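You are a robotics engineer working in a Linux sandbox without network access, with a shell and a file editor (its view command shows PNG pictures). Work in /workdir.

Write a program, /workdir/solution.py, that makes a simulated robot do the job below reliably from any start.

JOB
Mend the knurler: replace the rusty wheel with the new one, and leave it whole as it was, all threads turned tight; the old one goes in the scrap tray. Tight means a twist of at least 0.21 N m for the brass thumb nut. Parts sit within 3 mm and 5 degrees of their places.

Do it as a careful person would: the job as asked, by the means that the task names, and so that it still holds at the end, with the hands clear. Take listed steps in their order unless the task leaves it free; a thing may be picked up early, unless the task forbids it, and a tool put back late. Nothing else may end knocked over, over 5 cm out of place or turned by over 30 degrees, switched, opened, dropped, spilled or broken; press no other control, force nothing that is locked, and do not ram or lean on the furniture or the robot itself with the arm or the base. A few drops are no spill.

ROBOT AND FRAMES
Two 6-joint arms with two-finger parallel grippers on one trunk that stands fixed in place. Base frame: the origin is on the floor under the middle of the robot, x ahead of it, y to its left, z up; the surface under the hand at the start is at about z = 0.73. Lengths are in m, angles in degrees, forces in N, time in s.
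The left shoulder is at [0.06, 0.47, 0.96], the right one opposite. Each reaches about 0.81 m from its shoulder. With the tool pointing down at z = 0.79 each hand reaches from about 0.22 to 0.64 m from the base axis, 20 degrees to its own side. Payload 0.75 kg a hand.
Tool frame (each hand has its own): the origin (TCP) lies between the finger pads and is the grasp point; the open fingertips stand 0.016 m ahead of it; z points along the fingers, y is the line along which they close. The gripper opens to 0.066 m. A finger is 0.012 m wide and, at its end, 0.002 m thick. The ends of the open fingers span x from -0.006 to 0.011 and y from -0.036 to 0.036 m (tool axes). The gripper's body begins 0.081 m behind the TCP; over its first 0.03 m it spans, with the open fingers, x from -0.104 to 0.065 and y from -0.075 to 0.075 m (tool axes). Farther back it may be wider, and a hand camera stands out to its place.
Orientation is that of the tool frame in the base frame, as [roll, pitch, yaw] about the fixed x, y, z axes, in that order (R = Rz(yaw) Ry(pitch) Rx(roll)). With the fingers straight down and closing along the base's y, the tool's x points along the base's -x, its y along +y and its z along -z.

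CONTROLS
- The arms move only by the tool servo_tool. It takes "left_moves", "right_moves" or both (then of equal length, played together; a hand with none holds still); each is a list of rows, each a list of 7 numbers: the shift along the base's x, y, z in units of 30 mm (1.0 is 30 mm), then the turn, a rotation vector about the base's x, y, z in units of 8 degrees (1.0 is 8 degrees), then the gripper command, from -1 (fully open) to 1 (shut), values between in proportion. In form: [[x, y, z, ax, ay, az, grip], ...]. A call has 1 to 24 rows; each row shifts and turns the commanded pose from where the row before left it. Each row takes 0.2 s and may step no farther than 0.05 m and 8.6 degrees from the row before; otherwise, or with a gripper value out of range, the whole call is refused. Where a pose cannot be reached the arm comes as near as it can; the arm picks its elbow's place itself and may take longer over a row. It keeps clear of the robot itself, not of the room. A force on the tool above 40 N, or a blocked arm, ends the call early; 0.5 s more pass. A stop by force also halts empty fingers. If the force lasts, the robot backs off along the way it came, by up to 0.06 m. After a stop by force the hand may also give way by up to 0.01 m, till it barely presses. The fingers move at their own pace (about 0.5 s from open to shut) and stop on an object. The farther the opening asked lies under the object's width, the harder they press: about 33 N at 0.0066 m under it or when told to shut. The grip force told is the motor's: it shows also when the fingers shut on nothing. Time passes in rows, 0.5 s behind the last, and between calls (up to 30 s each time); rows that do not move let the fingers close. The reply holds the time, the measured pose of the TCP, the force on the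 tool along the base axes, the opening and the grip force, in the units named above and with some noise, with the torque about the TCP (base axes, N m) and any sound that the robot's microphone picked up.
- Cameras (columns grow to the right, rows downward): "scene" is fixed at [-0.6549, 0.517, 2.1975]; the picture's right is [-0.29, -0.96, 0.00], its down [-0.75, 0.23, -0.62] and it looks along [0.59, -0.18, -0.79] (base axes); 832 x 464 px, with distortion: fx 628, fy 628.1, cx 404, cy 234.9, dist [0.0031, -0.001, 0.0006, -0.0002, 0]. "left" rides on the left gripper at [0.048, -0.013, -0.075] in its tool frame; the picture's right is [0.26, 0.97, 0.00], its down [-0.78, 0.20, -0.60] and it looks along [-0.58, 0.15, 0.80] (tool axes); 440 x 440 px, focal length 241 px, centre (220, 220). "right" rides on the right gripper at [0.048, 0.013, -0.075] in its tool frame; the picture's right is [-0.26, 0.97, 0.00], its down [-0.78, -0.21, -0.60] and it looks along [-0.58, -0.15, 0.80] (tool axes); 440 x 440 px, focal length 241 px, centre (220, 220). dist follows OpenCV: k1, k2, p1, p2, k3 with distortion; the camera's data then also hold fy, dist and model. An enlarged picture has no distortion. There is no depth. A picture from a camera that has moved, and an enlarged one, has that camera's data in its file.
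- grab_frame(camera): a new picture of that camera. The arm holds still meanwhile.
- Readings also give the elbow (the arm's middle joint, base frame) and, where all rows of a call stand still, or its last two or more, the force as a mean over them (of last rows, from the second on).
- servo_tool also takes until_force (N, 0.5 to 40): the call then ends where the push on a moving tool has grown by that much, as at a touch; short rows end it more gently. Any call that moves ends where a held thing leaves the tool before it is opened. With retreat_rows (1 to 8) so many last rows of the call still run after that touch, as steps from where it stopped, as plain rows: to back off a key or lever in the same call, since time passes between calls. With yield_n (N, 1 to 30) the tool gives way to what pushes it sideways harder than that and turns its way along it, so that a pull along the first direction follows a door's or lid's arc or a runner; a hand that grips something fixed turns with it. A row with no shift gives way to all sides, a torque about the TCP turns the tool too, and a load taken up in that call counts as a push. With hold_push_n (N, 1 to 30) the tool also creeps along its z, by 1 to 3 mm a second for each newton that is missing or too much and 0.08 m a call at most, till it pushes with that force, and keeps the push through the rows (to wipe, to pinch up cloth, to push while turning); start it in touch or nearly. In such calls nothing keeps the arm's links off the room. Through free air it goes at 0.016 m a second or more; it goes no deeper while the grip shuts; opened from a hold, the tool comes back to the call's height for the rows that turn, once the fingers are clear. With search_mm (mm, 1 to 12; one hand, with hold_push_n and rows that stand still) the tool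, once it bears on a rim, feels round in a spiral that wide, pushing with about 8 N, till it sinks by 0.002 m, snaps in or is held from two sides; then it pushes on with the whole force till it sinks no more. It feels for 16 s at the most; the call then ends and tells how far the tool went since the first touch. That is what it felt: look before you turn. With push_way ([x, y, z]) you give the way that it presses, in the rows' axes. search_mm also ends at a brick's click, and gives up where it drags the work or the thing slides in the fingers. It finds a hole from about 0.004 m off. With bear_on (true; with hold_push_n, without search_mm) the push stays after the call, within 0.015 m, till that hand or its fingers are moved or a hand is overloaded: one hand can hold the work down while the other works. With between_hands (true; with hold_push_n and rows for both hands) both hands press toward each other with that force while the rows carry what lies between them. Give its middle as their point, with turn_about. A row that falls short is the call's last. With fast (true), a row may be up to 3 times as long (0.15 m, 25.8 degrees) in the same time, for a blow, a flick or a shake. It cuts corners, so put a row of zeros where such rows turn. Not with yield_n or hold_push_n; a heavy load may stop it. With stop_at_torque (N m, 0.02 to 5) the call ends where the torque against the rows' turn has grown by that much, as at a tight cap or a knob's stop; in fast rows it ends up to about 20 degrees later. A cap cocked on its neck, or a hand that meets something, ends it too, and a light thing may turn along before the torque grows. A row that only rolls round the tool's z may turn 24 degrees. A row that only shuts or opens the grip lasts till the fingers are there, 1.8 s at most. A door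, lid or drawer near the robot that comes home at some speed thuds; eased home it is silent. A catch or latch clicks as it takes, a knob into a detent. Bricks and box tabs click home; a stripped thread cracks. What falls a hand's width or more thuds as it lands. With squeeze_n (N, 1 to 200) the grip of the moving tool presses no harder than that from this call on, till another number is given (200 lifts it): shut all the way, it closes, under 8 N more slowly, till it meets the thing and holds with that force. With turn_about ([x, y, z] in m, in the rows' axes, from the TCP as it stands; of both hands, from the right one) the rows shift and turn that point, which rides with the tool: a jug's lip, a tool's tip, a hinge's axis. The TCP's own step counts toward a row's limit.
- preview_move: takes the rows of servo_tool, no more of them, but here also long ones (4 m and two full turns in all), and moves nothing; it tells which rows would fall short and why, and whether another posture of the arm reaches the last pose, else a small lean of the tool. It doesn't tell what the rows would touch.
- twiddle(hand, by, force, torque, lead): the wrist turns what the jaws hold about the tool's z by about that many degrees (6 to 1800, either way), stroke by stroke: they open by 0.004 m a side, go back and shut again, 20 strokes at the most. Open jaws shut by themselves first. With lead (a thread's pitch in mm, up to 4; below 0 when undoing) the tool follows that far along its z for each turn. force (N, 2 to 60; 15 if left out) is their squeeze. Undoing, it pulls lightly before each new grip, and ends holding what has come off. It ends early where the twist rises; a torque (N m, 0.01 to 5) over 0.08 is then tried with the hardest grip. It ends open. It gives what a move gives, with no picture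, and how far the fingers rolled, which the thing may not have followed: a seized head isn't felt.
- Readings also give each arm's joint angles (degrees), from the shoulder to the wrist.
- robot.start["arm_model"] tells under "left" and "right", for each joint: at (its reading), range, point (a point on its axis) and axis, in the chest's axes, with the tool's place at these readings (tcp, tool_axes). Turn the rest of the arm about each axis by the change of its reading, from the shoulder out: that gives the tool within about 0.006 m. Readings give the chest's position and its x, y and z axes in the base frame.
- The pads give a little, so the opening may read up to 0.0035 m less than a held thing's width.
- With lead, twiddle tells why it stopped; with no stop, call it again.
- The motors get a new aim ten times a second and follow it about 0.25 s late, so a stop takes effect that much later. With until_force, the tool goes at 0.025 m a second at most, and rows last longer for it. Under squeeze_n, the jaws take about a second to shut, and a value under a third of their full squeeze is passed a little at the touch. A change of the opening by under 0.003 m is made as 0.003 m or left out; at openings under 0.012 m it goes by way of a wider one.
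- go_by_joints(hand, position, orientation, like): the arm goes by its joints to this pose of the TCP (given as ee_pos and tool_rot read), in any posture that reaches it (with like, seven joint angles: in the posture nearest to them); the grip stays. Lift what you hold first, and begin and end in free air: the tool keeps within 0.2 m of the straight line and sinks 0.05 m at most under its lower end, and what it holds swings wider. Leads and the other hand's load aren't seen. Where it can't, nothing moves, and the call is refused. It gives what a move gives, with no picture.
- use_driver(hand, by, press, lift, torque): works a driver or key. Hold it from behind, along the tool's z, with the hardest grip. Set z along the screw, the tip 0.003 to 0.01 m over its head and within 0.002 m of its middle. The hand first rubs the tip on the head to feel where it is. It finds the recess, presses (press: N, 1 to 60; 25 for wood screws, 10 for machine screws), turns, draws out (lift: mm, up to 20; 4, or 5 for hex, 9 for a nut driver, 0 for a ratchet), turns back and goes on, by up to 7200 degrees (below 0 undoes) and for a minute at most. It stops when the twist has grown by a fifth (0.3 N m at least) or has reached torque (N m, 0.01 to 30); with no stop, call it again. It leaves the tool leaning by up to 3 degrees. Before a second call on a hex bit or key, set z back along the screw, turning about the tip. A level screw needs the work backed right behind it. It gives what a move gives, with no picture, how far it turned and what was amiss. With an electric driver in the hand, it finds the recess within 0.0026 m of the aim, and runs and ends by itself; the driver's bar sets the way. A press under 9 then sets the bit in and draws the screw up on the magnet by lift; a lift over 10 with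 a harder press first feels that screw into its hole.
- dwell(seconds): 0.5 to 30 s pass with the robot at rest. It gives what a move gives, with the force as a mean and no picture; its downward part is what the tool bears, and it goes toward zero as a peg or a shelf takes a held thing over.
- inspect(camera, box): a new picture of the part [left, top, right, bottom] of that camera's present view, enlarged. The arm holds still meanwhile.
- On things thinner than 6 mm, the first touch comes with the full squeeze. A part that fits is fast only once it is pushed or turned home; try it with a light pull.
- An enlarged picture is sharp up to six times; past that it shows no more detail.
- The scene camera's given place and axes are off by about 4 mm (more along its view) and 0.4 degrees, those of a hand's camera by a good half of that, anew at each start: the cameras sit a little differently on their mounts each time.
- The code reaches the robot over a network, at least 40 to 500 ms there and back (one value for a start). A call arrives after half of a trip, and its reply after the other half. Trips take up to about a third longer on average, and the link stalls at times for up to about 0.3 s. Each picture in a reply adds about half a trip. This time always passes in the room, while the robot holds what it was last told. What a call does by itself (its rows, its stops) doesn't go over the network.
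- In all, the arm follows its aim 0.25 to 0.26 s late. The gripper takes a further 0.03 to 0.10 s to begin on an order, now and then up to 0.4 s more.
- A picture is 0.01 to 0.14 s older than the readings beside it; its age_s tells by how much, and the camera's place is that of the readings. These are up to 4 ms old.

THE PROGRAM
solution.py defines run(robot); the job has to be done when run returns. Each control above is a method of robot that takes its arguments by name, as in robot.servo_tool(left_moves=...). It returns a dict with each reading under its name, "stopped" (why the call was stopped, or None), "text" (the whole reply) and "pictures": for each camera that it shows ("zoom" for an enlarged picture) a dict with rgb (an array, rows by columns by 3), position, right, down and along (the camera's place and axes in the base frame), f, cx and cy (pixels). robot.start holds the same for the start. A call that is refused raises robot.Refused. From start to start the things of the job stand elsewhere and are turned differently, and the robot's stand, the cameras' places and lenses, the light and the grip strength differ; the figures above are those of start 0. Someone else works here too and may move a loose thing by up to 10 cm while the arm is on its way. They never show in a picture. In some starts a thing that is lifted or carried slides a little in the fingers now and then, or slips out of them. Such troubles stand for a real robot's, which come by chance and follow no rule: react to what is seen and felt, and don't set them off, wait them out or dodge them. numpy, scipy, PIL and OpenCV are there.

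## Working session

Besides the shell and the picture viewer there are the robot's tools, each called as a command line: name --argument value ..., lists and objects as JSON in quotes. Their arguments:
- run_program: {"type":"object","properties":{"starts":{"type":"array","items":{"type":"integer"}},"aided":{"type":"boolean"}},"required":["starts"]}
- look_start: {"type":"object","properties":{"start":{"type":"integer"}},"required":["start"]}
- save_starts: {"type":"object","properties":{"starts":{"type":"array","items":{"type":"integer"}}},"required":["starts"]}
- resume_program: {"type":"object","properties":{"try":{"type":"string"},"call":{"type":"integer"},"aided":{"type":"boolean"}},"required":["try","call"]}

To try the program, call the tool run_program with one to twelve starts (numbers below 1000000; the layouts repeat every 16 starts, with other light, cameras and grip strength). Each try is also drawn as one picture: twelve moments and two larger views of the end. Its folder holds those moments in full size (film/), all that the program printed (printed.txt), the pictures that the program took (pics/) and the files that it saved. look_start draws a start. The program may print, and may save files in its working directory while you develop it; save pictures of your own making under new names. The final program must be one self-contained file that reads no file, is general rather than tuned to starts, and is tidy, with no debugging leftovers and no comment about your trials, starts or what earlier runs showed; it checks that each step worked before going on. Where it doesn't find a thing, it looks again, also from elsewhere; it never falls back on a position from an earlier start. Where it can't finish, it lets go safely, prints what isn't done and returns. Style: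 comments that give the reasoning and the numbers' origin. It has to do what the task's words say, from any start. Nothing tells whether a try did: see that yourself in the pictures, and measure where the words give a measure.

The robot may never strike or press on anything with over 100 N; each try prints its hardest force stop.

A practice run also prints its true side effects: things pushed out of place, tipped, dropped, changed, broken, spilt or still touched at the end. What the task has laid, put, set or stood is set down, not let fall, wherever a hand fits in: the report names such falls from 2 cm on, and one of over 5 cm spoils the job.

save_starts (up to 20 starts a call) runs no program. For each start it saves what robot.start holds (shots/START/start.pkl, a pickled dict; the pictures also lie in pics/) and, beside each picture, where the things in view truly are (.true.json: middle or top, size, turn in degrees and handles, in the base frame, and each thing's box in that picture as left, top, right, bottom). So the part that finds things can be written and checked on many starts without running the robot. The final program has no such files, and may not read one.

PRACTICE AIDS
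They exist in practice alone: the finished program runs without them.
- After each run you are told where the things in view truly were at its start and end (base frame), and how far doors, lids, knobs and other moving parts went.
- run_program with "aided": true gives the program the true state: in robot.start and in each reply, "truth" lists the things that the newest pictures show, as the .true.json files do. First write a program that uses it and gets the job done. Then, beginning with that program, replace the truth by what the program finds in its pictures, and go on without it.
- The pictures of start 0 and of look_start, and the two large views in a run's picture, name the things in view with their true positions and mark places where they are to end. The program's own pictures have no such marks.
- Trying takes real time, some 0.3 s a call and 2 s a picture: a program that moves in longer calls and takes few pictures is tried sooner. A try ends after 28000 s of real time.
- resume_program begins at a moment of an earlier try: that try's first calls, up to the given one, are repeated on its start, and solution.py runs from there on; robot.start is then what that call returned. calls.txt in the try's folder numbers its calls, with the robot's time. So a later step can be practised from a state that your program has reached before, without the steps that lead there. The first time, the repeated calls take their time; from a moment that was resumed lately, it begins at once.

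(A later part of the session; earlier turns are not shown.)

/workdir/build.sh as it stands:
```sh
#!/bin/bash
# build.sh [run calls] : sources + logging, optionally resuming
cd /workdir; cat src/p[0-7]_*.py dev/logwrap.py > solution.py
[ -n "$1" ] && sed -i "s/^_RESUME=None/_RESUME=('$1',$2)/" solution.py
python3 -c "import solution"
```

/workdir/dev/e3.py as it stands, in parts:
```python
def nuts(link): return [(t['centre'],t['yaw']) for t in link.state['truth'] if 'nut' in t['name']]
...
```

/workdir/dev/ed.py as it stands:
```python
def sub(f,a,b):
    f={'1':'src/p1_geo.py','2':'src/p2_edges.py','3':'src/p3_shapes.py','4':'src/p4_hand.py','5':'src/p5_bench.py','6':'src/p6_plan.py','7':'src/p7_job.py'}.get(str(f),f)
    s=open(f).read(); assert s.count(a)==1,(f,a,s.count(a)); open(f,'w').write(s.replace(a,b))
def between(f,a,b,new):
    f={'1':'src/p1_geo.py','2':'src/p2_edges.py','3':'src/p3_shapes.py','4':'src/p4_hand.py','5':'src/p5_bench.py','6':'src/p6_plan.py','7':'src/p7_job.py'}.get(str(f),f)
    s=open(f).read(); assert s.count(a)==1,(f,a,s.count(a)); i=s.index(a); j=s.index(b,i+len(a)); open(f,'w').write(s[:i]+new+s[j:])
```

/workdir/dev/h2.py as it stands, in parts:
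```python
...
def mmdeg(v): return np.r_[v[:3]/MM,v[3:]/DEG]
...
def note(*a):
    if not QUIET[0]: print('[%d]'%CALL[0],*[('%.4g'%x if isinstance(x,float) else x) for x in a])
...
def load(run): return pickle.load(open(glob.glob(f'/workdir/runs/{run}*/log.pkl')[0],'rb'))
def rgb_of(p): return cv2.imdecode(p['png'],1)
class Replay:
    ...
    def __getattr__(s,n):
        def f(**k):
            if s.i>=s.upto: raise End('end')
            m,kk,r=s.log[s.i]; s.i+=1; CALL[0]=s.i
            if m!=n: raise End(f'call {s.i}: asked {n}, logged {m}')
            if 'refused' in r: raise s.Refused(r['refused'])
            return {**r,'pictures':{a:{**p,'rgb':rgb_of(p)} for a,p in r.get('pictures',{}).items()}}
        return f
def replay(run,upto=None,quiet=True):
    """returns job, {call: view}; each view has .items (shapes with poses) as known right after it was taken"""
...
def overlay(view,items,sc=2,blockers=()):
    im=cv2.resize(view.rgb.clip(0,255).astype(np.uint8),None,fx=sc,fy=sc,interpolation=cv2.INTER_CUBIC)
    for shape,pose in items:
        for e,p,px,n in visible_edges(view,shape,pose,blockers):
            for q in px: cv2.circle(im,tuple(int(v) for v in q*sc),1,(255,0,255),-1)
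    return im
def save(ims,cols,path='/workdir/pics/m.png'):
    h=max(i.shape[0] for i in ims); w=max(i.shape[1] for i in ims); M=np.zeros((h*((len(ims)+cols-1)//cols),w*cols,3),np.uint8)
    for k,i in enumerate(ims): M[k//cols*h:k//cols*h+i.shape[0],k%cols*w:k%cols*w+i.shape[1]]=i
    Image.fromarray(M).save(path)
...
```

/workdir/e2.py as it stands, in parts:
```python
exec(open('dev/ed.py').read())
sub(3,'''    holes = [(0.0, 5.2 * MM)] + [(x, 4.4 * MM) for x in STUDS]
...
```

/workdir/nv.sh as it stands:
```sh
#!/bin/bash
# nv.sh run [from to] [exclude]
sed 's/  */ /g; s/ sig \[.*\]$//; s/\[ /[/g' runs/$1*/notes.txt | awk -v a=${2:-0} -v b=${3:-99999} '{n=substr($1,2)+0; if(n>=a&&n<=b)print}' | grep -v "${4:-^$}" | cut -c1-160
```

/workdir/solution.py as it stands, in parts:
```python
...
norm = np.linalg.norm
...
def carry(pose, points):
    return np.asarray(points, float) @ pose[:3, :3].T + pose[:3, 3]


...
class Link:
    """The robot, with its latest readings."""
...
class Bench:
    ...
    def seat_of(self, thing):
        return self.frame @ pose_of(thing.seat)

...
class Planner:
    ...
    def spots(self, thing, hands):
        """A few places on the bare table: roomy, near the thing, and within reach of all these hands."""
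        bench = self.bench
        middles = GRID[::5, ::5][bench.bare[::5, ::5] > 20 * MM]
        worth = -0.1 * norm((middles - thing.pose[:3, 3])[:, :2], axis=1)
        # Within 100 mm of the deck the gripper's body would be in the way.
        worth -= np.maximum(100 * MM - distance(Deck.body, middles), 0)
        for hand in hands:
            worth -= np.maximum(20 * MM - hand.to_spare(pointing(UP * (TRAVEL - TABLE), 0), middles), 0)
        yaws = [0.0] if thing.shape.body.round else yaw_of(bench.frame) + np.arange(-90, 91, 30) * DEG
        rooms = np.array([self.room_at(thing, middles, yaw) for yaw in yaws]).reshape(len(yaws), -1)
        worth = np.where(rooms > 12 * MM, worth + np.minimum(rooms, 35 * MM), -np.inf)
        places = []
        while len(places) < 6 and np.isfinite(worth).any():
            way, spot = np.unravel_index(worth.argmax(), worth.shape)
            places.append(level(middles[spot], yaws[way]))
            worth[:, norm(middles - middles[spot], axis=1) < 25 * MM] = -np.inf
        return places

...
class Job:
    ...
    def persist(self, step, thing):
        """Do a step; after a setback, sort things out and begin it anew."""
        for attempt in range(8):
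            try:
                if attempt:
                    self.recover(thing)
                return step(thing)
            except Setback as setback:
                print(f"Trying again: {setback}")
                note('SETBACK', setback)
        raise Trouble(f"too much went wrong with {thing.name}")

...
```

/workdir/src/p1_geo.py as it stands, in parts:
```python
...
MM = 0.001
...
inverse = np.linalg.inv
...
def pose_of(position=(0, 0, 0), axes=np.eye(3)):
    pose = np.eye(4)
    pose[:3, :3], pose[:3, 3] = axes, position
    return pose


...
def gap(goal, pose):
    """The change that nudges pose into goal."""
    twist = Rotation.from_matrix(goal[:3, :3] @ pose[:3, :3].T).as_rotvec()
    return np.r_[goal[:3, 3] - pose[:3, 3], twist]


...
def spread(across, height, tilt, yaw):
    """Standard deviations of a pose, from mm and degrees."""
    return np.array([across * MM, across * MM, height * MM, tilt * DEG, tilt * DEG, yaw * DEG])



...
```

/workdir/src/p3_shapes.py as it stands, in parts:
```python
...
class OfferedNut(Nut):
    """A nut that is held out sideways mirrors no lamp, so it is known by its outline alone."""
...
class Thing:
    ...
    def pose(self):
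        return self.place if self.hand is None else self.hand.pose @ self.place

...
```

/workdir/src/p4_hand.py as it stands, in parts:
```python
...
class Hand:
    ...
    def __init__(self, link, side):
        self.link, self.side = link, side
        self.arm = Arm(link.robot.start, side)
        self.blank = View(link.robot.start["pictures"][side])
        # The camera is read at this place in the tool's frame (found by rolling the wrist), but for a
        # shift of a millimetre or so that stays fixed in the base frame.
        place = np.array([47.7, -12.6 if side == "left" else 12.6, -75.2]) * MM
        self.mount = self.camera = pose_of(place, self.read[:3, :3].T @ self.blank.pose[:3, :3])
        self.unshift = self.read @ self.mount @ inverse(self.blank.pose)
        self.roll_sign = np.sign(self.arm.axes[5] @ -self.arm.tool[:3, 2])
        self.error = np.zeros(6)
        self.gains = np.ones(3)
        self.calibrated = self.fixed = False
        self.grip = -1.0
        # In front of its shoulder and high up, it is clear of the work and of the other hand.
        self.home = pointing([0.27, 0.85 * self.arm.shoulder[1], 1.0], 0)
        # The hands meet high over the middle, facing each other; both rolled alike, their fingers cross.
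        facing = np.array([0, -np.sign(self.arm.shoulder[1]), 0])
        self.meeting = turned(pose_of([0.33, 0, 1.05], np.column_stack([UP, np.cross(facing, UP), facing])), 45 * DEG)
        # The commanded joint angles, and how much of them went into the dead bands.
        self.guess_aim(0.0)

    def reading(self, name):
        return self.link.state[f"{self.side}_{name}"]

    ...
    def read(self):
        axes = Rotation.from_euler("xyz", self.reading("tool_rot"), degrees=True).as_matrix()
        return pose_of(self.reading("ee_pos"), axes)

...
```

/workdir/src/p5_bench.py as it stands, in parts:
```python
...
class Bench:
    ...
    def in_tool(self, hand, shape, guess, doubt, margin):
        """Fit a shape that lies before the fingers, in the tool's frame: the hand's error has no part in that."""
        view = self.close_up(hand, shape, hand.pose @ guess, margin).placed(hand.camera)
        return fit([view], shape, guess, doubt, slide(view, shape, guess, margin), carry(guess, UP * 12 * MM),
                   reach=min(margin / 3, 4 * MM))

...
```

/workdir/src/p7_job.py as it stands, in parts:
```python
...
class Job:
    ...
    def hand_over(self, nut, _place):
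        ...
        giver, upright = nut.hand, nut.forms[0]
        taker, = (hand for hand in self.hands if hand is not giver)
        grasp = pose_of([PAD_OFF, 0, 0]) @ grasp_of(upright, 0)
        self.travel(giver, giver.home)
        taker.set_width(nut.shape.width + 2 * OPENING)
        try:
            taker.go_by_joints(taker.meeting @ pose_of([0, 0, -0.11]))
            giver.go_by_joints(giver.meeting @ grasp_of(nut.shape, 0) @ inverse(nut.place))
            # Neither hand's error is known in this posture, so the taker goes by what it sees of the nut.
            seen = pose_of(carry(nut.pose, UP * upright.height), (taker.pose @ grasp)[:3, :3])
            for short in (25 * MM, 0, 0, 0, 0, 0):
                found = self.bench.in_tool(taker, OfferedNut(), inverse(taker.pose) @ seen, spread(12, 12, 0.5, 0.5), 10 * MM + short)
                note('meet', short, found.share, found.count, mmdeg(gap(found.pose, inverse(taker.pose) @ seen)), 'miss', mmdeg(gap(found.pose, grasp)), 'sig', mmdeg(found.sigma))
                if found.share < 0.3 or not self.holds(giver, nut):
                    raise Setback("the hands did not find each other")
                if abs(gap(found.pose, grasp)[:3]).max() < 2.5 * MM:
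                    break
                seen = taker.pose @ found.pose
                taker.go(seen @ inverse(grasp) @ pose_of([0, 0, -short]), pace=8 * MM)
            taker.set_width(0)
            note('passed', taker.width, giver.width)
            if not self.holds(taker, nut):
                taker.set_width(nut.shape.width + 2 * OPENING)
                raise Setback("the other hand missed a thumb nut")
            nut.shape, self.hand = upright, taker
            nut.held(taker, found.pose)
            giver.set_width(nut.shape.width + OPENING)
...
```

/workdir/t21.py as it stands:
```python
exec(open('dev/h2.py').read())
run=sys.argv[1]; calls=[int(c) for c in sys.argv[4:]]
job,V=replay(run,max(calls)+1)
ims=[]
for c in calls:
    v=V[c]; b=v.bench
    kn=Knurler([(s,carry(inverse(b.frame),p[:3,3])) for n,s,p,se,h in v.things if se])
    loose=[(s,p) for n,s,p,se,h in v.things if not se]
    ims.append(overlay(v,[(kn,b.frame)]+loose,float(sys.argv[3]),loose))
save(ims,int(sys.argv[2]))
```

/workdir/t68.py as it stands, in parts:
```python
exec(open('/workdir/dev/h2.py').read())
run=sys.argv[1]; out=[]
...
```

```bash
cd /workdir; SRC=old/src_040 python3 t21.py 040_start306 2 1.3 296 320 303 305 2>&1 | tail -1 | cut -c1-100; SRC=old/src_040 python3 - <<'EOF' 2>&1 | tail -12
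exec(open('/workdir/dev/h2.py').read())
job,V=replay('040_start306',297)
v=V[296]; nut=job.bench.nuts[1]; 
for h in job.hands: print(h.side,mmdeg(h.error),h.pose[:3,3],h.reading('joint angles'))
ims=[overlay(v,[],1.3)]
for t in job.bench.nuts:
    if t.hand: print(mmdeg(gap(t.pose,np.eye(4))))
log=load('036_start226')[1]
c=[int(l.split(']')[0][1:]) for l in open('runs/036_start226/notes.txt') if ' meet ' in l]
print(c,[l for l in open('runs/036_start226/notes.txt') if ' meet ' in l][0][:120])
ims.append(cv2.resize(rgb_of(list(log[c[0]-1][2]['pictures'].values())[0]),None,fx=1.3,fy=1.3))
save(ims,2)
EOF
grep -h " meet 0.025" runs/0*/notes.txt | sed 's/  */ /g; s/miss.*//' | sort -u | cut -c1-90
```

```text
KeyError: 305
Trying again: the left hand was stopped: stopped in row 11 (left hand): the held thing left the tool; the commanded pose is now the measured one
Trying again: the left hand was stopped: stopped in row 5 (left hand): the held thing left the tool; the commanded pose is now the measured one
replay ended: End('end') 297
left [-4.69 -4.15 -1.62 -4.38  3.29 -2.84] [0.33 0.05 1.04] [39.0, 10.5, 0.0, 118.3, 114.7, 55.6, -2.4]
right [-1.06  9.16 -0.21  2.52 -2.79  1.6 ] [ 0.33 -0.11  1.05] [29.4, 4.0, 0.0, 127.4, 109.1, 65.1, 93.2]
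[ 332.38   31.39 1037.51  -83.55   35.35   35.93]
[292, 294, 296, 298] [292] meet 0.025 0.7886 43 [ 30.89 -11.27  27.77  -0.    -0.     0.  ] miss [ 26.6   -9.39 116.21  -0.    -0.     0.  ] 
[107] meet 0.025 0.2182 20 [-9.05 -7.04 -5.99 4.17 -0.22 -0. ] 
[110] meet 0.025 0.306 24 [-12.18 10.97 -1.86 1.04 1.12 -0. ] 
[111] meet 0.025 0.7442 42 [ 18.43 -14.98 3.58 -0.01 -0.01 -0. ] 
[116] meet 0.025 0.2255 18 [-11.1 -10.74 -0.24 -2.41 0.02 0. ] 
[116] meet 0.025 0.6384 39 [-15.94 0.51 -12.23 -0.01 0. 0. ] 
[119] meet 0.025 0.2524 22 [-13.86 10.16 1.6 0.08 1.51 0. ] 
[125] meet 0.025 0.2456 20 [ -7.38 -6.86 -10.41 3.74 0.43 -0. ] 
[128] meet 0.025 0.4841 41 [-10.24 11.38 -12.93 0.34 -0.6 0. ] 
[134] meet 0.025 0.2219 19 [-10.15 -8.34 -3.56 4.13 2.02 0. ] 
[141] meet 0.025 0.4063 33 [-11.19 10.42 -5.25 1.3 0.08 -0. ] 
[198] meet 0.025 0.6702 38 [ 1.64 -0.99 25.52 0.01 -0. 0. ] 
[271] meet 0.025 0.6704 38 [ -9.97 -20.96 -13.42 0.03 -0. -0. ] 
[292] meet 0.025 0.7886 43 [ 30.89 -11.27 27.77 -0. -0. 0. ] 
[293] meet 0.025 0.4095 30 [16.36 5.06 -1.6 0.01 -0.01 0. ] 
[296] meet 0.025 0.1933 13 [-12.07 27.81 1.45 0.01 -0. 0. ] 
[320] meet 0.025 0.1796 14 [-13.09 27.02 2.08 0.01 -0. 0. ] 
[323] meet 0.025 0.699 40 [-22.23 -28.57 -8.79 -0. -0.01 0. ] 
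[345] meet 0.025 0.1936 11 [-13.76 26.71 0.21 0.01 -0. -0. ] 
[369] meet 0.025 0.1881 13 [-11.51 27.31 -5.21 0. 0. -0. ] 
[392] meet 0.025 0.2059 12 [-13.25 25.24 1.52 0. -0. -0. ] 
[416] meet 0.025 0.2246 13 [-15.24 26.02 2.41 0. -0. 0. ] 
[70] meet 0.025 0.3128 25 [-15.71 11.45 4.09 -1.36 -1.26 0. ] 
[70] meet 0.025 0.5757 36 [-14.42 12.45 -2.49 0.04 -0. -0. ] 
[70] meet 0.025 0.6454 38 [-10.07 -13.05 -8.16 0.01 0. -0. ] 
[71] meet 0.025 0.2544 21 [-9.31 -8.41 -1.59 1.91 3.29 -0. ] 
[71] meet 0.025 0.6057 37 [ 1.87 1.39 28.48 0.01 -0.01 -0. ] 
[79] meet 0.025 0.2721 22 [-15.07 10.87 3.1 0.61 0.28 0. ] 
[80] meet 0.025 0.3116 25 [-10.02 -11.21 0.02 -1.18 1.76 0. ] 
[88] meet 0.025 0.201 20 [-13.72 11.69 1.3 -0.5 0.57 0. ] 
[88] meet 0.025 0.6203 34 [11.08 1.02 29.26 -0.02 -0.02 0. ] 
[89] meet 0.025 0.204 18 [ -8.49 -10.33 -4.02 -2.09 1.44 0. ] 
[97] meet 0.025 0.4561 40 [-11.65 12.45 -9.61 2.02 0.77 0. ] 
[98] meet 0.025 0.1922 19 [-8.79 -7.19 -6.87 3.82 -0.92 -0. ] 
```

View /workdir/pics/m.png

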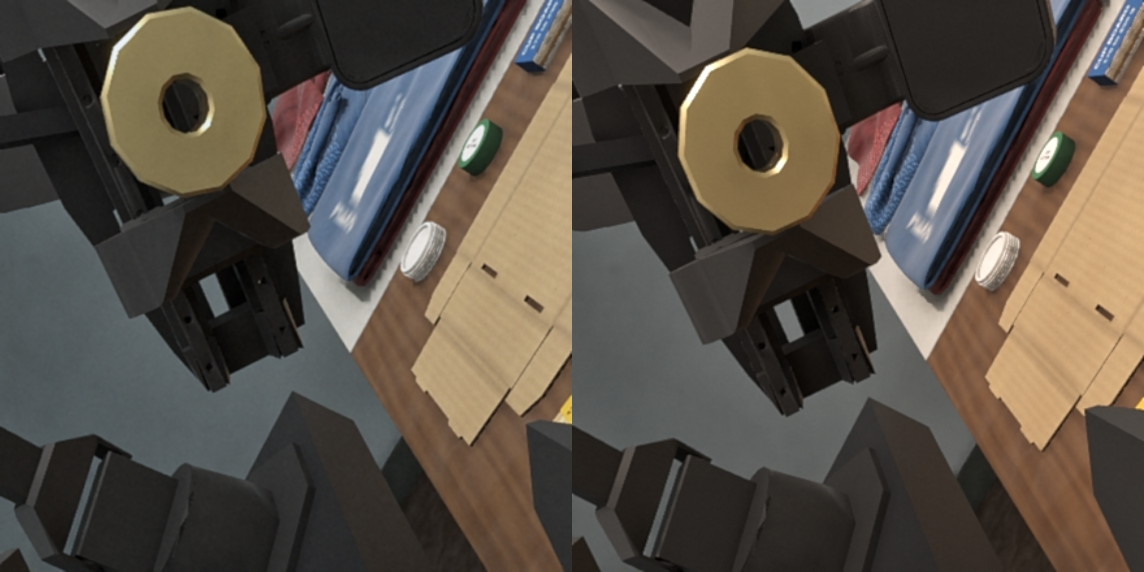

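```bash
cd /workdir; for f in $(grep -l " meet " runs/0[23]*/notes.txt | tail -9); do echo $f; grep " meet " $f | sed 's/  */ /g; s/\[ /[/g' | awk '{print $1,$3,$4,$5,$6,$7,$8,"miss",$13,$14,$15}' | tail -5| cut -c1-100; done; grep -l "OfferedNut" t*.py
```

```text
runs/030_start74/notes.txt
[130] 0 0.4361 38 [-2.77 -0.71 4.96 miss miss [-0.84 -3.62
[132] 0 0.3552 29 [0.98 -0.44 5.73 miss miss [0.93 -1.52
[141] 0.025 0.4063 33 [-11.19 10.42 -5.25 miss miss [-12.54 10.28
[143] 0 0.6158 49 [-1.64 -0.98 -1.93 miss miss [2.31 -3.1
[145] 0 0.3692 29 [0.25 -0.67 6.15 miss miss [0.03 -1.93
runs/030_start80/notes.txt
[98] 0.025 0.1922 19 [-8.79 -7.19 -6.87 miss miss [-10.07 -7.57
[107] 0.025 0.2182 20 [-9.05 -7.04 -5.99 miss miss [-10.21 -8.23
[116] 0.025 0.2255 18 [-11.1 -10.74 -0.24 miss miss [-10.92 -10.85
[125] 0.025 0.2456 20 [-7.38 -6.86 -10.41 miss miss [-8.93 -7.4
[134] 0.025 0.2219 19 [-10.15 -8.34 -3.56 miss miss [-10.81 -8.
runs/031_start71/notes.txt
[76] 0 0.5797 34 [0.21 -0.16 -0.39 miss miss [0.6 -1.03
[116] 0.025 0.6384 39 [-15.94 0.51 -12.23 miss miss [-16.72 1.91
[118] 0 0.5277 34 [-0.52 -3.4 -0.29 miss miss [2.12 -4.95
[120] 0 0.6175 39 [0.52 -1.81 -0.74 miss miss [0.93 -2.58
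[122] 0 0.6676 41 [-0.07 -0.21 -0.36 miss miss [-1.97 -0.35
runs/031_start74/notes.txt
[72] 0 0.5428 35 [-2.14 -1.96 0.88 miss miss [6.1 -6.48
[74] 0 0.6383 40 [0.05 -0.8 -0.38 miss miss [-0.44 -0.4
[111] 0.025 0.7442 42 [18.43 -14.98 3.58 miss miss [10.59 -12.91
[113] 0 0.6391 40 [-6.23 -0.06 -5.82 miss miss [0.17 -8.04
[115] 0 0.622 39 [-2.38 0.04 -0.18 miss miss [-2.15 0.13
runs/031_start80/notes.txt
[75] 0 0.4655 28 [-1.91 0.7 0.63 miss miss [-1.35 -0.68
[88] 0.025 0.6203 34 [11.08 1.02 29.26 miss miss [8. -1.42
[90] 0 0.638 40 [-5.98 0.15 -8.01 miss miss [-0.63 -6.44
[92] 0 0.6265 39 [-2.33 0.66 0.42 miss miss [-3.31 0.4
[94] 0 0.6155 37 [0.03 0.14 -0.58 miss miss [0.99 -0.64
runs/032_start84/notes.txt
[323] 0.025 0.699 40 [-22.23 -28.57 -8.79 miss miss [-26.6 -27.09
[325] 0 0.7763 45 [2.74 4.25 2.36 miss miss [5.61 1.55
[327] 0 0.713 43 [1.12 1.82 -0.53 miss miss [0.17 0.27
runs/034_start86/notes.txt
[293] 0.025 0.4095 30 [16.36 5.06 -1.6 miss miss [10.81 8.01
[295] 0 0.5521 37 [-1.6 0.89 -1.04 miss miss [7.06 -4.34
[297] 0 0.6758 41 [-0.45 0.42 -0.12 miss miss [-0.95 -0.99
runs/035_start208/notes.txt
[198] 0.025 0.6702 38 [1.64 -0.99 25.52 miss miss [-4.23 -0.11
[200] 0 0.5212 31 [-0.64 4.16 0.13 miss miss [6.99 -0.72
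[202] 0 0.5882 37 [-0.08 2.09 -2.41 miss miss [1.25 1.2
runs/036_start226/notes.txt
[292] 0.025 0.7886 43 [30.89 -11.27 27.77 miss miss [26.6 -9.39
[294] 0 0.6315 32 [-7.81 10.17 4.97 miss miss [1.32 3.27
[296] 0 0.442 29 [-2.85 2.92 -0.03 miss miss [-2.78 2.53
[298] 0 0.5361 33 [1.11 0.3 -1.35 miss miss [0.47 1.43
t51.py
t53.py
```

```bash
cd /workdir; cat > /tmp/e.py <<'EOF'
exec(open('dev/ed.py').read())
sub(7,'''            # Neither hand's error is known in this posture, so the taker goes by what it sees of the nut.
''','''            # Neither hand's error is known in this posture, and both add up to some centimetres. So the
            # taker goes by what it sees of the nut: it stops less and less short, and seeks less widely.
''')
sub(7,'''            for short in (25 * MM, 0, 0, 0, 0, 0):
                found = self.bench.in_tool(taker, OfferedNut(), inverse(taker.pose) @ seen, spread(12, 12, 0.5, 0.5), 10 * MM + short)
''','''            for short, wide in [(50, 70), (20, 30)] + [(0, 14)] * 5:
                found = self.bench.in_tool(taker, OfferedNut(), inverse(taker.pose) @ seen, spread(wide, wide, 0.5, 0.5), wide * MM)
''')
sub(7,'pose_of([0, 0, -short])','pose_of([0, 0, -short * MM])')
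EOF
python3 /tmp/e.py; ./build.sh 040_start306 295; sed -n 293,297p runs/040_start306/calls.txt
```

```text
293 552.5 s servo_tool
294 555.7 s go_by_joints
295 559.2 s go_by_joints
296 559.5 s inspect
297 561.7 s servo_tool
```

resume_program --try "040_start306" --call 295

```text
start 306: the program ran to its end; ended at 769 s after 93 calls; force stops 0; side effects: none; picture: runs/041_start306/film.png
truly, at the start (base frame, m): new wheel middle [0.418, 0.199, 0.741], turned 180.0 degrees; yellow bridge middle [0.427, 0.035, 0.786], turned -90.0 degrees; brass thumb nut middle [0.427, 0.093, 0.799], turned -90.0 degrees; brass thumb nut middle [0.427, -0.023, 0.799], turned -90.0 degrees; rusty wheel middle [0.427, 0.035, 0.769], turned -90.0 degrees; scrap tray top [0.348, -0.128, 0.734], turned -168.0 degrees; scrap tray middle [0.348, -0.128, 0.745], turned 12.0 degrees; stirrers middle [0.312, 0.34, 0.738], turned -6.0 degrees; black lids middle [0.437, 0.34, 0.738], turned -90.0 degrees; sample box right front ear middle [0.306, 0.43, 0.731], turned to -0.0 degrees (shut 90.0, open 0.0); sample box right side middle [0.408, 0.43, 0.731], turned to 0.0 degrees (shut 90.0, open 0.0); sample box right back ear middle [0.508, 0.43, 0.731], turned to 0.0 degrees (shut 90.0, open 0.0); leaflet middle [0.698, -0.007, 0.863], turned -94.0 degrees; sample box front wall middle [0.308, 0.55, 0.731], turned to -0.0 degrees (shut 90.0, open 0.0); sample box right lid wing middle [0.607, 0.44, 0.731], turned to 0.0 degrees (shut 90.0, open 0.0); sample box middle [0.408, 0.55, 0.731], turned -90.0 degrees
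truly, at the end (base frame, m): new wheel middle [0.427, 0.035, 0.769], turned 164.0 degrees; yellow bridge middle [0.427, 0.035, 0.786], turned -90.0 degrees; brass thumb nut middle [0.427, 0.093, 0.799], turned 157.0 degrees; brass thumb nut middle [0.427, -0.023, 0.799], turned -54.0 degrees; rusty wheel middle [0.352, -0.128, 0.745], turned -133.0 degrees; scrap tray top [0.348, -0.128, 0.734], turned -168.0 degrees; stirrers middle [0.312, 0.34, 0.738], turned -6.0 degrees; sample box right front ear middle [0.306, 0.43, 0.731], turned to -0.0 degrees (shut 90.0, open 0.0); sample box right side middle [0.408, 0.43, 0.731], turned to 0.0 degrees (shut 90.0, open 0.0); sample box inner wall middle [0.255, 0.55, 0.731], turned to 0.0 degrees (shut 90.0, open 0.0); sample box wall top middle [0.281, 0.55, 0.731], turned to -0.0 degrees (shut 90.0, open 0.0); sample box front wall middle [0.308, 0.55, 0.731], turned to -0.0 degrees (shut 90.0, open 0.0); black lids middle [0.437, 0.34, 0.738], turned -90.0 degrees; blue plug middle [0.455, -0.444, 0.737], turned 180.0 degrees; sample box middle [0.408, 0.55, 0.731], turned -90.0 degrees; red plug middle [0.495, -0.408, 0.737], turned 180.0 degrees
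truly, parts that move: sample box right front ear turns from 90 (shut) to 0 (open) degrees: -0 at the start, -0 to -0 on the way, -0 at the end; sample box right side turns from 90 (shut) to 0 (open) degrees: 0 at the start, 0 to 0 on the way, 0 at the end; sample box right back ear turns from 90 (shut) to 0 (open) degrees: 0 at the start, 0 to 0 on the way, 0 at the end; sample box front wall turns from 90 (shut) to 0 (open) degrees: -0 at the start, -0 to -0 on the way, -0 at the end; sample box right lid wing turns from 90 (shut) to 0 (open) degrees: 0 at the start, 0 to 0 on the way, 0 at the end; sample box inner wall turns from 90 (shut) to 0 (open) degrees: 0 at the start, 0 to 0 on the way, 0 at the end; sample box wall top turns from 90 (shut) to 0 (open) degrees: -0 at the start, -0 to -0 on the way, -0 at the end
Trying again: the left hand was stopped: stopped in row 11 (left hand): the held thing left the tool; the commanded pose is now the measured one
Trying again: the left hand was stopped: stopped in row 5 (left hand): the held thing left the tool; the commanded pose is now the measured one
```

```bash
cd /workdir; ./nv.sh 041 295 330 "^.[0-9]*. press\|stroke\|regrip" | cut -c1-150 | head -20;  ./nv.sh 040_start306 300 305 | cut -c1-150; ./nv.sh 040_start308 | grep -B12 -A3 "did not catch" | cut -c1-140; ./nv.sh 040_start308 | grep -c .
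```

```text
[296] meet 50 0.7412 42 [36.15 -9.82 34.95 -0. -0. 0. ] miss [32.6 -8.38 123.99 -0. -0. 0. ]
[298] meet 20 0.6715 37 [-7.4 10.89 -1.78 -0.02 0. 0. ] miss [0.51 6.11 47.07 0.28 0.48 -0.36]
[300] meet 0 0.5995 37 [-1.69 1.59 0.54 -0. 0.01 0. ] miss [-2.21 0.3 20.93 0.32 0.16 -0.99]
[302] meet 0 0.5641 32 [-0.23 2.3 -1.83 0. 0.01 -0. ] miss [0.3 2.74 -3.13 -0.35 -0.07 0.09]
[304] meet 0 0.5652 32 [0.41 -0.24 -0.35 -0. 0.01 0. ] miss [1.13 -0.89 -1.81 0.22 0.09 0.11]
[305] passed 0.0277 0.0289
[310] leg a thumb nut right 0.1411 lean 0.2341 True take None put [70.07 -140.97 0. ] 60
[313] held a thumb nut 0.23 18 [0.9 -0.04 -0.66 0.05 0.3 -0. ]
[315] down a thumb nut [-0.38 -2.87 -3.6 -0.09 0.25 0.06]
[318] leg a thumb nut left 2.746 lean 0 True take -60 put [-58. 0. 61.] -90
[323] check a thumb nut Nut 0.8824 68 [-9.79 -6.99 -2.57 -0.08 -0.02 0. ]
[325] check a thumb nut Nut 0.8889 70 [0.32 0.08 -0.1 -0.13 -0.06 0. ]
[328] grip a thumb nut left 0.0289 [0.87 -0. -1.26 0. -0.1 0. ] 33.6
[329] lifted 0.0289 [-0.27 -1.01 6.72 -0.9 -0.06 -0.19] [-0.7, 0.5, -3.4]
[300] SETBACK the hands did not find each other
[300] leg a thumb nut left 0.01147 lean 0.8462 True take None put [-379.51 -113.1 0. ] -15
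[303] held a thumb nut 0.5581 42 [-0.47 0.18 0.1 0.05 -1.08 0. ]
[305] press 4 {} None [0.3, 1.3, 4.1] 0.0289
[305] down a thumb nut [-0.41 1.02 2.14 -0.15 0.16 -0.43]
[207] leg a thumb nut right 1.927 lean 0 True take 30 put [58. 0. 61.] 90
[210] check a thumb nut Nut 0.7394 62 [-4.24 0.7 3.4 0.09 -0.05 0. ]
[214] grip a thumb nut right 0.0283 [0.34 0. -1.05 0. -0.36 0. ] 33
[215] lifted 0.0283 [-1.44 -2.36 0.15 0.03 -0.3 0.11] [-0.2, -0.6, -3.5]
[217] fix right False True 0.8783 431 err [-4.41 -1.65 2.98 3.01 3. -0.35]
[218] held a thumb nut 0.7967 56 [-1.43 0.06 1.35 -0.07 2.26 0. ]
[221] fix right False True 0.8113 310 err [-3.62 -0.51 3.51 3. 2.81 -0.45]
[221] close [0.86 1.13 0.52 -0.02 -0.19 -0.1 ]
[229] lined T [-0.51 -1.39 3.04 -0.48 0.06 0.15]
[230] peck [1.19 0.52 1.67 0.32 -0.44 0.09] [0.9, -1.0, 12.8]
[231] started [3.78 -0.61 8.49 1.34 6.14 -159.46] [1.5, 0.6, 2.3]
[232] pull 12.13 0.4203 [1.9, 2.9, -3.7] 0.0281
[232] SETBACK a thumb nut did not catch its thread
[233] leg a thumb nut right 0.04016 lean 1.904 True take None put [232.76 66.4 -0. ] 30
[236] held a thumb nut 0.7397 49 [-3.01 0.08 -0.51 -0.03 -2.92 -0. ]
[238] press 4 {} None [-2.0, -1.8, 4.7] 0.0281
192
```

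```bash
cd /workdir; ls dev; for f in dev/drop*.py dev/inj*.py dev/fault*.py; do [ -f $f ] && { echo "## $f"; cat $f; }; done; cat summ.py | head -30
```

```text
base.py
cases_015_start9.pkl
cases_016_start16.pkl
cases_016_start26.pkl
checks_025.pkl
checks_029.pkl
common.py
drop.py
e1.py
e2.py
e3.py
e4.py
e5.py
ed.py
exp1.py
fix_016_start16.pkl
fix_016_start26.pkl
flip.py
h.py
h2.py
kin.py
logwrap.py
meet.pkl
ov.py
v0.py
## dev/drop.py

# ---- experiment: how do dropped parts come to rest?
def run(robot):
    job=Job(robot); b=job.bench; link=job.hand.link; rng=np.random.default_rng(int(abs(robot.start['left_ee_pos'][0])*1e4))
    job.prepare()
    T=[t for t in link.call('grab_frame',camera='scene')['truth']+robot.start['truth'] if t['name']=='yellow bridge'][0]
    KT=level([*T['centre'][:2],TABLE],yaw_of(b.frame)+wrapped(T['yaw']*DEG-yaw_of(b.frame),np.pi)); M=b.frame@inverse(KT)
    for n in b.nuts: job.persist(job.take_off,n)
    job.persist(job.set_aside,b.bridge)
    def truth(thing,cam=None):
        key={'the bridge':'yellow bridge','the new wheel':'new wheel'}.get(thing.name,'brass thumb nut')
        L=[t for t in (link.state.get('truth') or []) if t['name']==key and 'centre' in t]
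        if key[0]=='b':
            other=[n for n in b.nuts if n is not thing][0]
            L=[t for t in L if norm(carry(M,t['centre'])[:2]-other.pose[:2,3])>0.012]
        return L[0] if L else None
    dead=set(); odd={}
    for k in range(30):
        thing=[b.nuts[0],b.new,b.nuts[1],b.bridge,b.nuts[0],b.nuts[1]][k%6]
        if id(thing) in dead: continue
        try:
            seat=b.seat_of(thing)
            leg=job.planner.leg(thing,[seat]) or job.planner.leg(thing,job.planner.spots(thing,job.hands))
            if leg is None: note('DEAD noleg',thing.name); dead.add(id(thing)); continue
            h=leg.hand
            if not h.fixed: job.introduce(h)
            job.use(h); goal=leg.take@inverse(leg.grasp)
            job.travel(h,raised(goal,40*MM),width=64*MM); job.travel(h,raised(goal,8*MM)); h.settle(raised(goal,2*MM),leg.grasp[:3,3],1.5*MM,2*MM,3*DEG)
            h.set_width(0); w=h.width
            if w<5*MM: note('DEAD missed',thing.name); dead.add(id(thing)); h.set_width(50*MM); job.come_up(h); continue
            h.go(at_travel(h.pose),pace=10*MM)
            end=at_travel(leg.put@inverse(leg.grasp)); j=h.joints
            rows=h.rows_for(h.arm.solve(h.as_read(end),j)-j,30*MM,8*DEG)[:24]
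            at=int(rng.integers(0,max(1,len(rows)-(2 if rng.random()<.7 else 0))))
            for r in rows[at:]: r[6]=float(np.clip(1-2*(w+6*MM)/h.OPEN,-1,1))
            h.grip=rows[-1][6]
            link.call('servo_tool',**{h.side+'_moves':rows}); h.guess_aim(0.0); h.regain_aim(); link.call('dwell',seconds=1.5)
            t=truth(thing)
            if t is None:
                for cam in ('scene',h.side):
                    link.call('grab_frame',camera=cam); t=t or truth(thing)
            if t is None: note('DEAD unseen',thing.name); dead.add(id(thing)); continue
            c=carry(M,t['centre']); rel=carry(inverse(b.frame),c)/MM
            note('DROP',thing.name.split()[-1],'was',odd.get(id(thing),0),'w %.0f'%(w/MM),'tilt',t['tilt'],'foot %.0f'%((t['foot_top_z'][0]-TABLE)/MM),'at',np.round(rel),'yaw',t['yaw'])
            odd[id(thing)]=t['tilt']
            thing.rests(level(c-UP*thing.shape.height/2,t['yaw']*DEG+yaw_of(M)))
            if c[2]<0.7: dead.add(id(thing)); continue
            if t['tilt']>4 or t['foot_top_z'][0]>TABLE+.002:
                for away in (.2,.09):
                    v=job.overview(np.r_[c[:2],TABLE],job.ahead(),None,away)
                    if v and away>.1: b.fix(v,rough=True)
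                if v: b.close_up(v.hand,thing.shape,thing.pose,15*MM); note('PIC',thing.name,t['tilt'],carry(M,t['centre'])/MM)
        except (Setback,Trouble) as e:
            note('SETBACK',e); dead.add(id(thing)); job.hand.set_width(60*MM); job.come_up(job.hand)
import json,pickle,numpy as np
from PIL import Image
for s in range(16):
    t=json.load(open(f'shots/{s}/pics/000_scene.true.json'))
    d=pickle.load(open(f'shots/{s}/start.pkl','rb'))
    print('---',s, d['left_ee_pos'],d['right_ee_pos'],d['pictures']['scene']['position'], d['chest position'])
    for th in t['things']:
        if any(k in th['name'] for k in ['sample','plug']): continue
        print('   ',th['name'],th.get('centre',th.get('top')),th.get('size'),th.get('yaw'), 'box' in th)
ims=[pickle.load(open(f'shots/{s}/start.pkl','rb'))['pictures']['scene']['rgb'] for s in range(16)]
for k in range(4):
    a=np.vstack([np.hstack(ims[4*k:4*k+2]),np.hstack(ims[4*k+2:4*k+4])])
    Image.fromarray(a).save(f'pics/scenes{k}.png')
```

```bash
cd /workdir; cat > /tmp/e.py <<'EOF'
exec(open('dev/ed.py').read())
sub(6,'''roomy, near the thing, and within''','''roomy, near the thing's seat, and within''')
sub(6,'''norm((middles - thing.pose[:3, 3])[:, :2], axis=1)''','''norm((middles - bench.seat_of(thing)[:3, 3])[:, :2], axis=1)''')
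EOF
python3 /tmp/e.py; cat > dev/inject.py <<'EOF'

# ---- practice only: let held things fall now and then
_JOB=[None]; _N=[0]; _RNG=[None]
_init=Job.__init__
def _i(self,robot):
    _init(self,robot); _JOB[0]=self; _N[0]=0; _RNG[0]=np.random.default_rng(int(abs(robot.start['left_ee_pos'][0])*1e4+abs(robot.start['right_ee_pos'][1])*1e6))
Job.__init__=_i
_call=Link.call
def _c(self,control,**k):
    job=_JOB[0]; rng=_RNG[0]
    if control=='servo_tool' and len(k)==1 and _N[0]<5:
        (key,rows),=k.items(); side=key.split('_')[0]
        held=[t for t in job.bench.things if t.hand is not None and t.hand.side==side]
        R=np.array(rows)
        if held and R[:,6].min()>0.99 and norm(R[:,:3].sum(0))>1.3 and held[0].hand.pose[2,3]<0.9 and rng.random()<0.2:
            at=int(rng.integers(0,len(rows)))+1; t=held[0]
            rows=[list(r) for r in rows[:min(at+1,23)]]; w=t.hand.width
            for r in rows[max(at-1,0):]: r[6]=float(np.clip(1-2*(w+5*MM)/t.hand.OPEN,-1,1))
            _call(self,control,**{key:rows}); _call(self,'dwell',seconds=1.0)
            r=_call(self,control,**{key:[[0,0,0,0,0,0,1.0]]}); _N[0]+=1
            note('INJECT',t.name,carry(inverse(job.bench.frame),t.pose[:3,3])/MM,t.hand.width)
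            return {**r,'stopped':'injected drop'}
    return _call(self,control,**k)
Link.call=_c
EOF
cat > build.sh <<'EOF'
#!/bin/bash
# [INJ=1] build.sh [run calls] : sources + logging, optionally resuming
cd /workdir; cat src/p[0-7]_*.py dev/logwrap.py > solution.py
[ -n "$INJ" ] && cat dev/inject.py >> solution.py
[ -n "$1" ] && sed -i "s/^_RESUME=None/_RESUME=('$1',$2)/" solution.py
python3 -c "import solution"
EOF
cat >> dev/h2.py <<'EOF'

if __import__('os').environ.get('INJ'): exec(open('/workdir/dev/inject.py').read())
EOF
INJ=1 ./build.sh; sed -i 's/print(f"Trying again: {setback}")/pass/' solution.py; rm -rf old/src_042; cp -r src old/src_042
```

```text
(no output)
```

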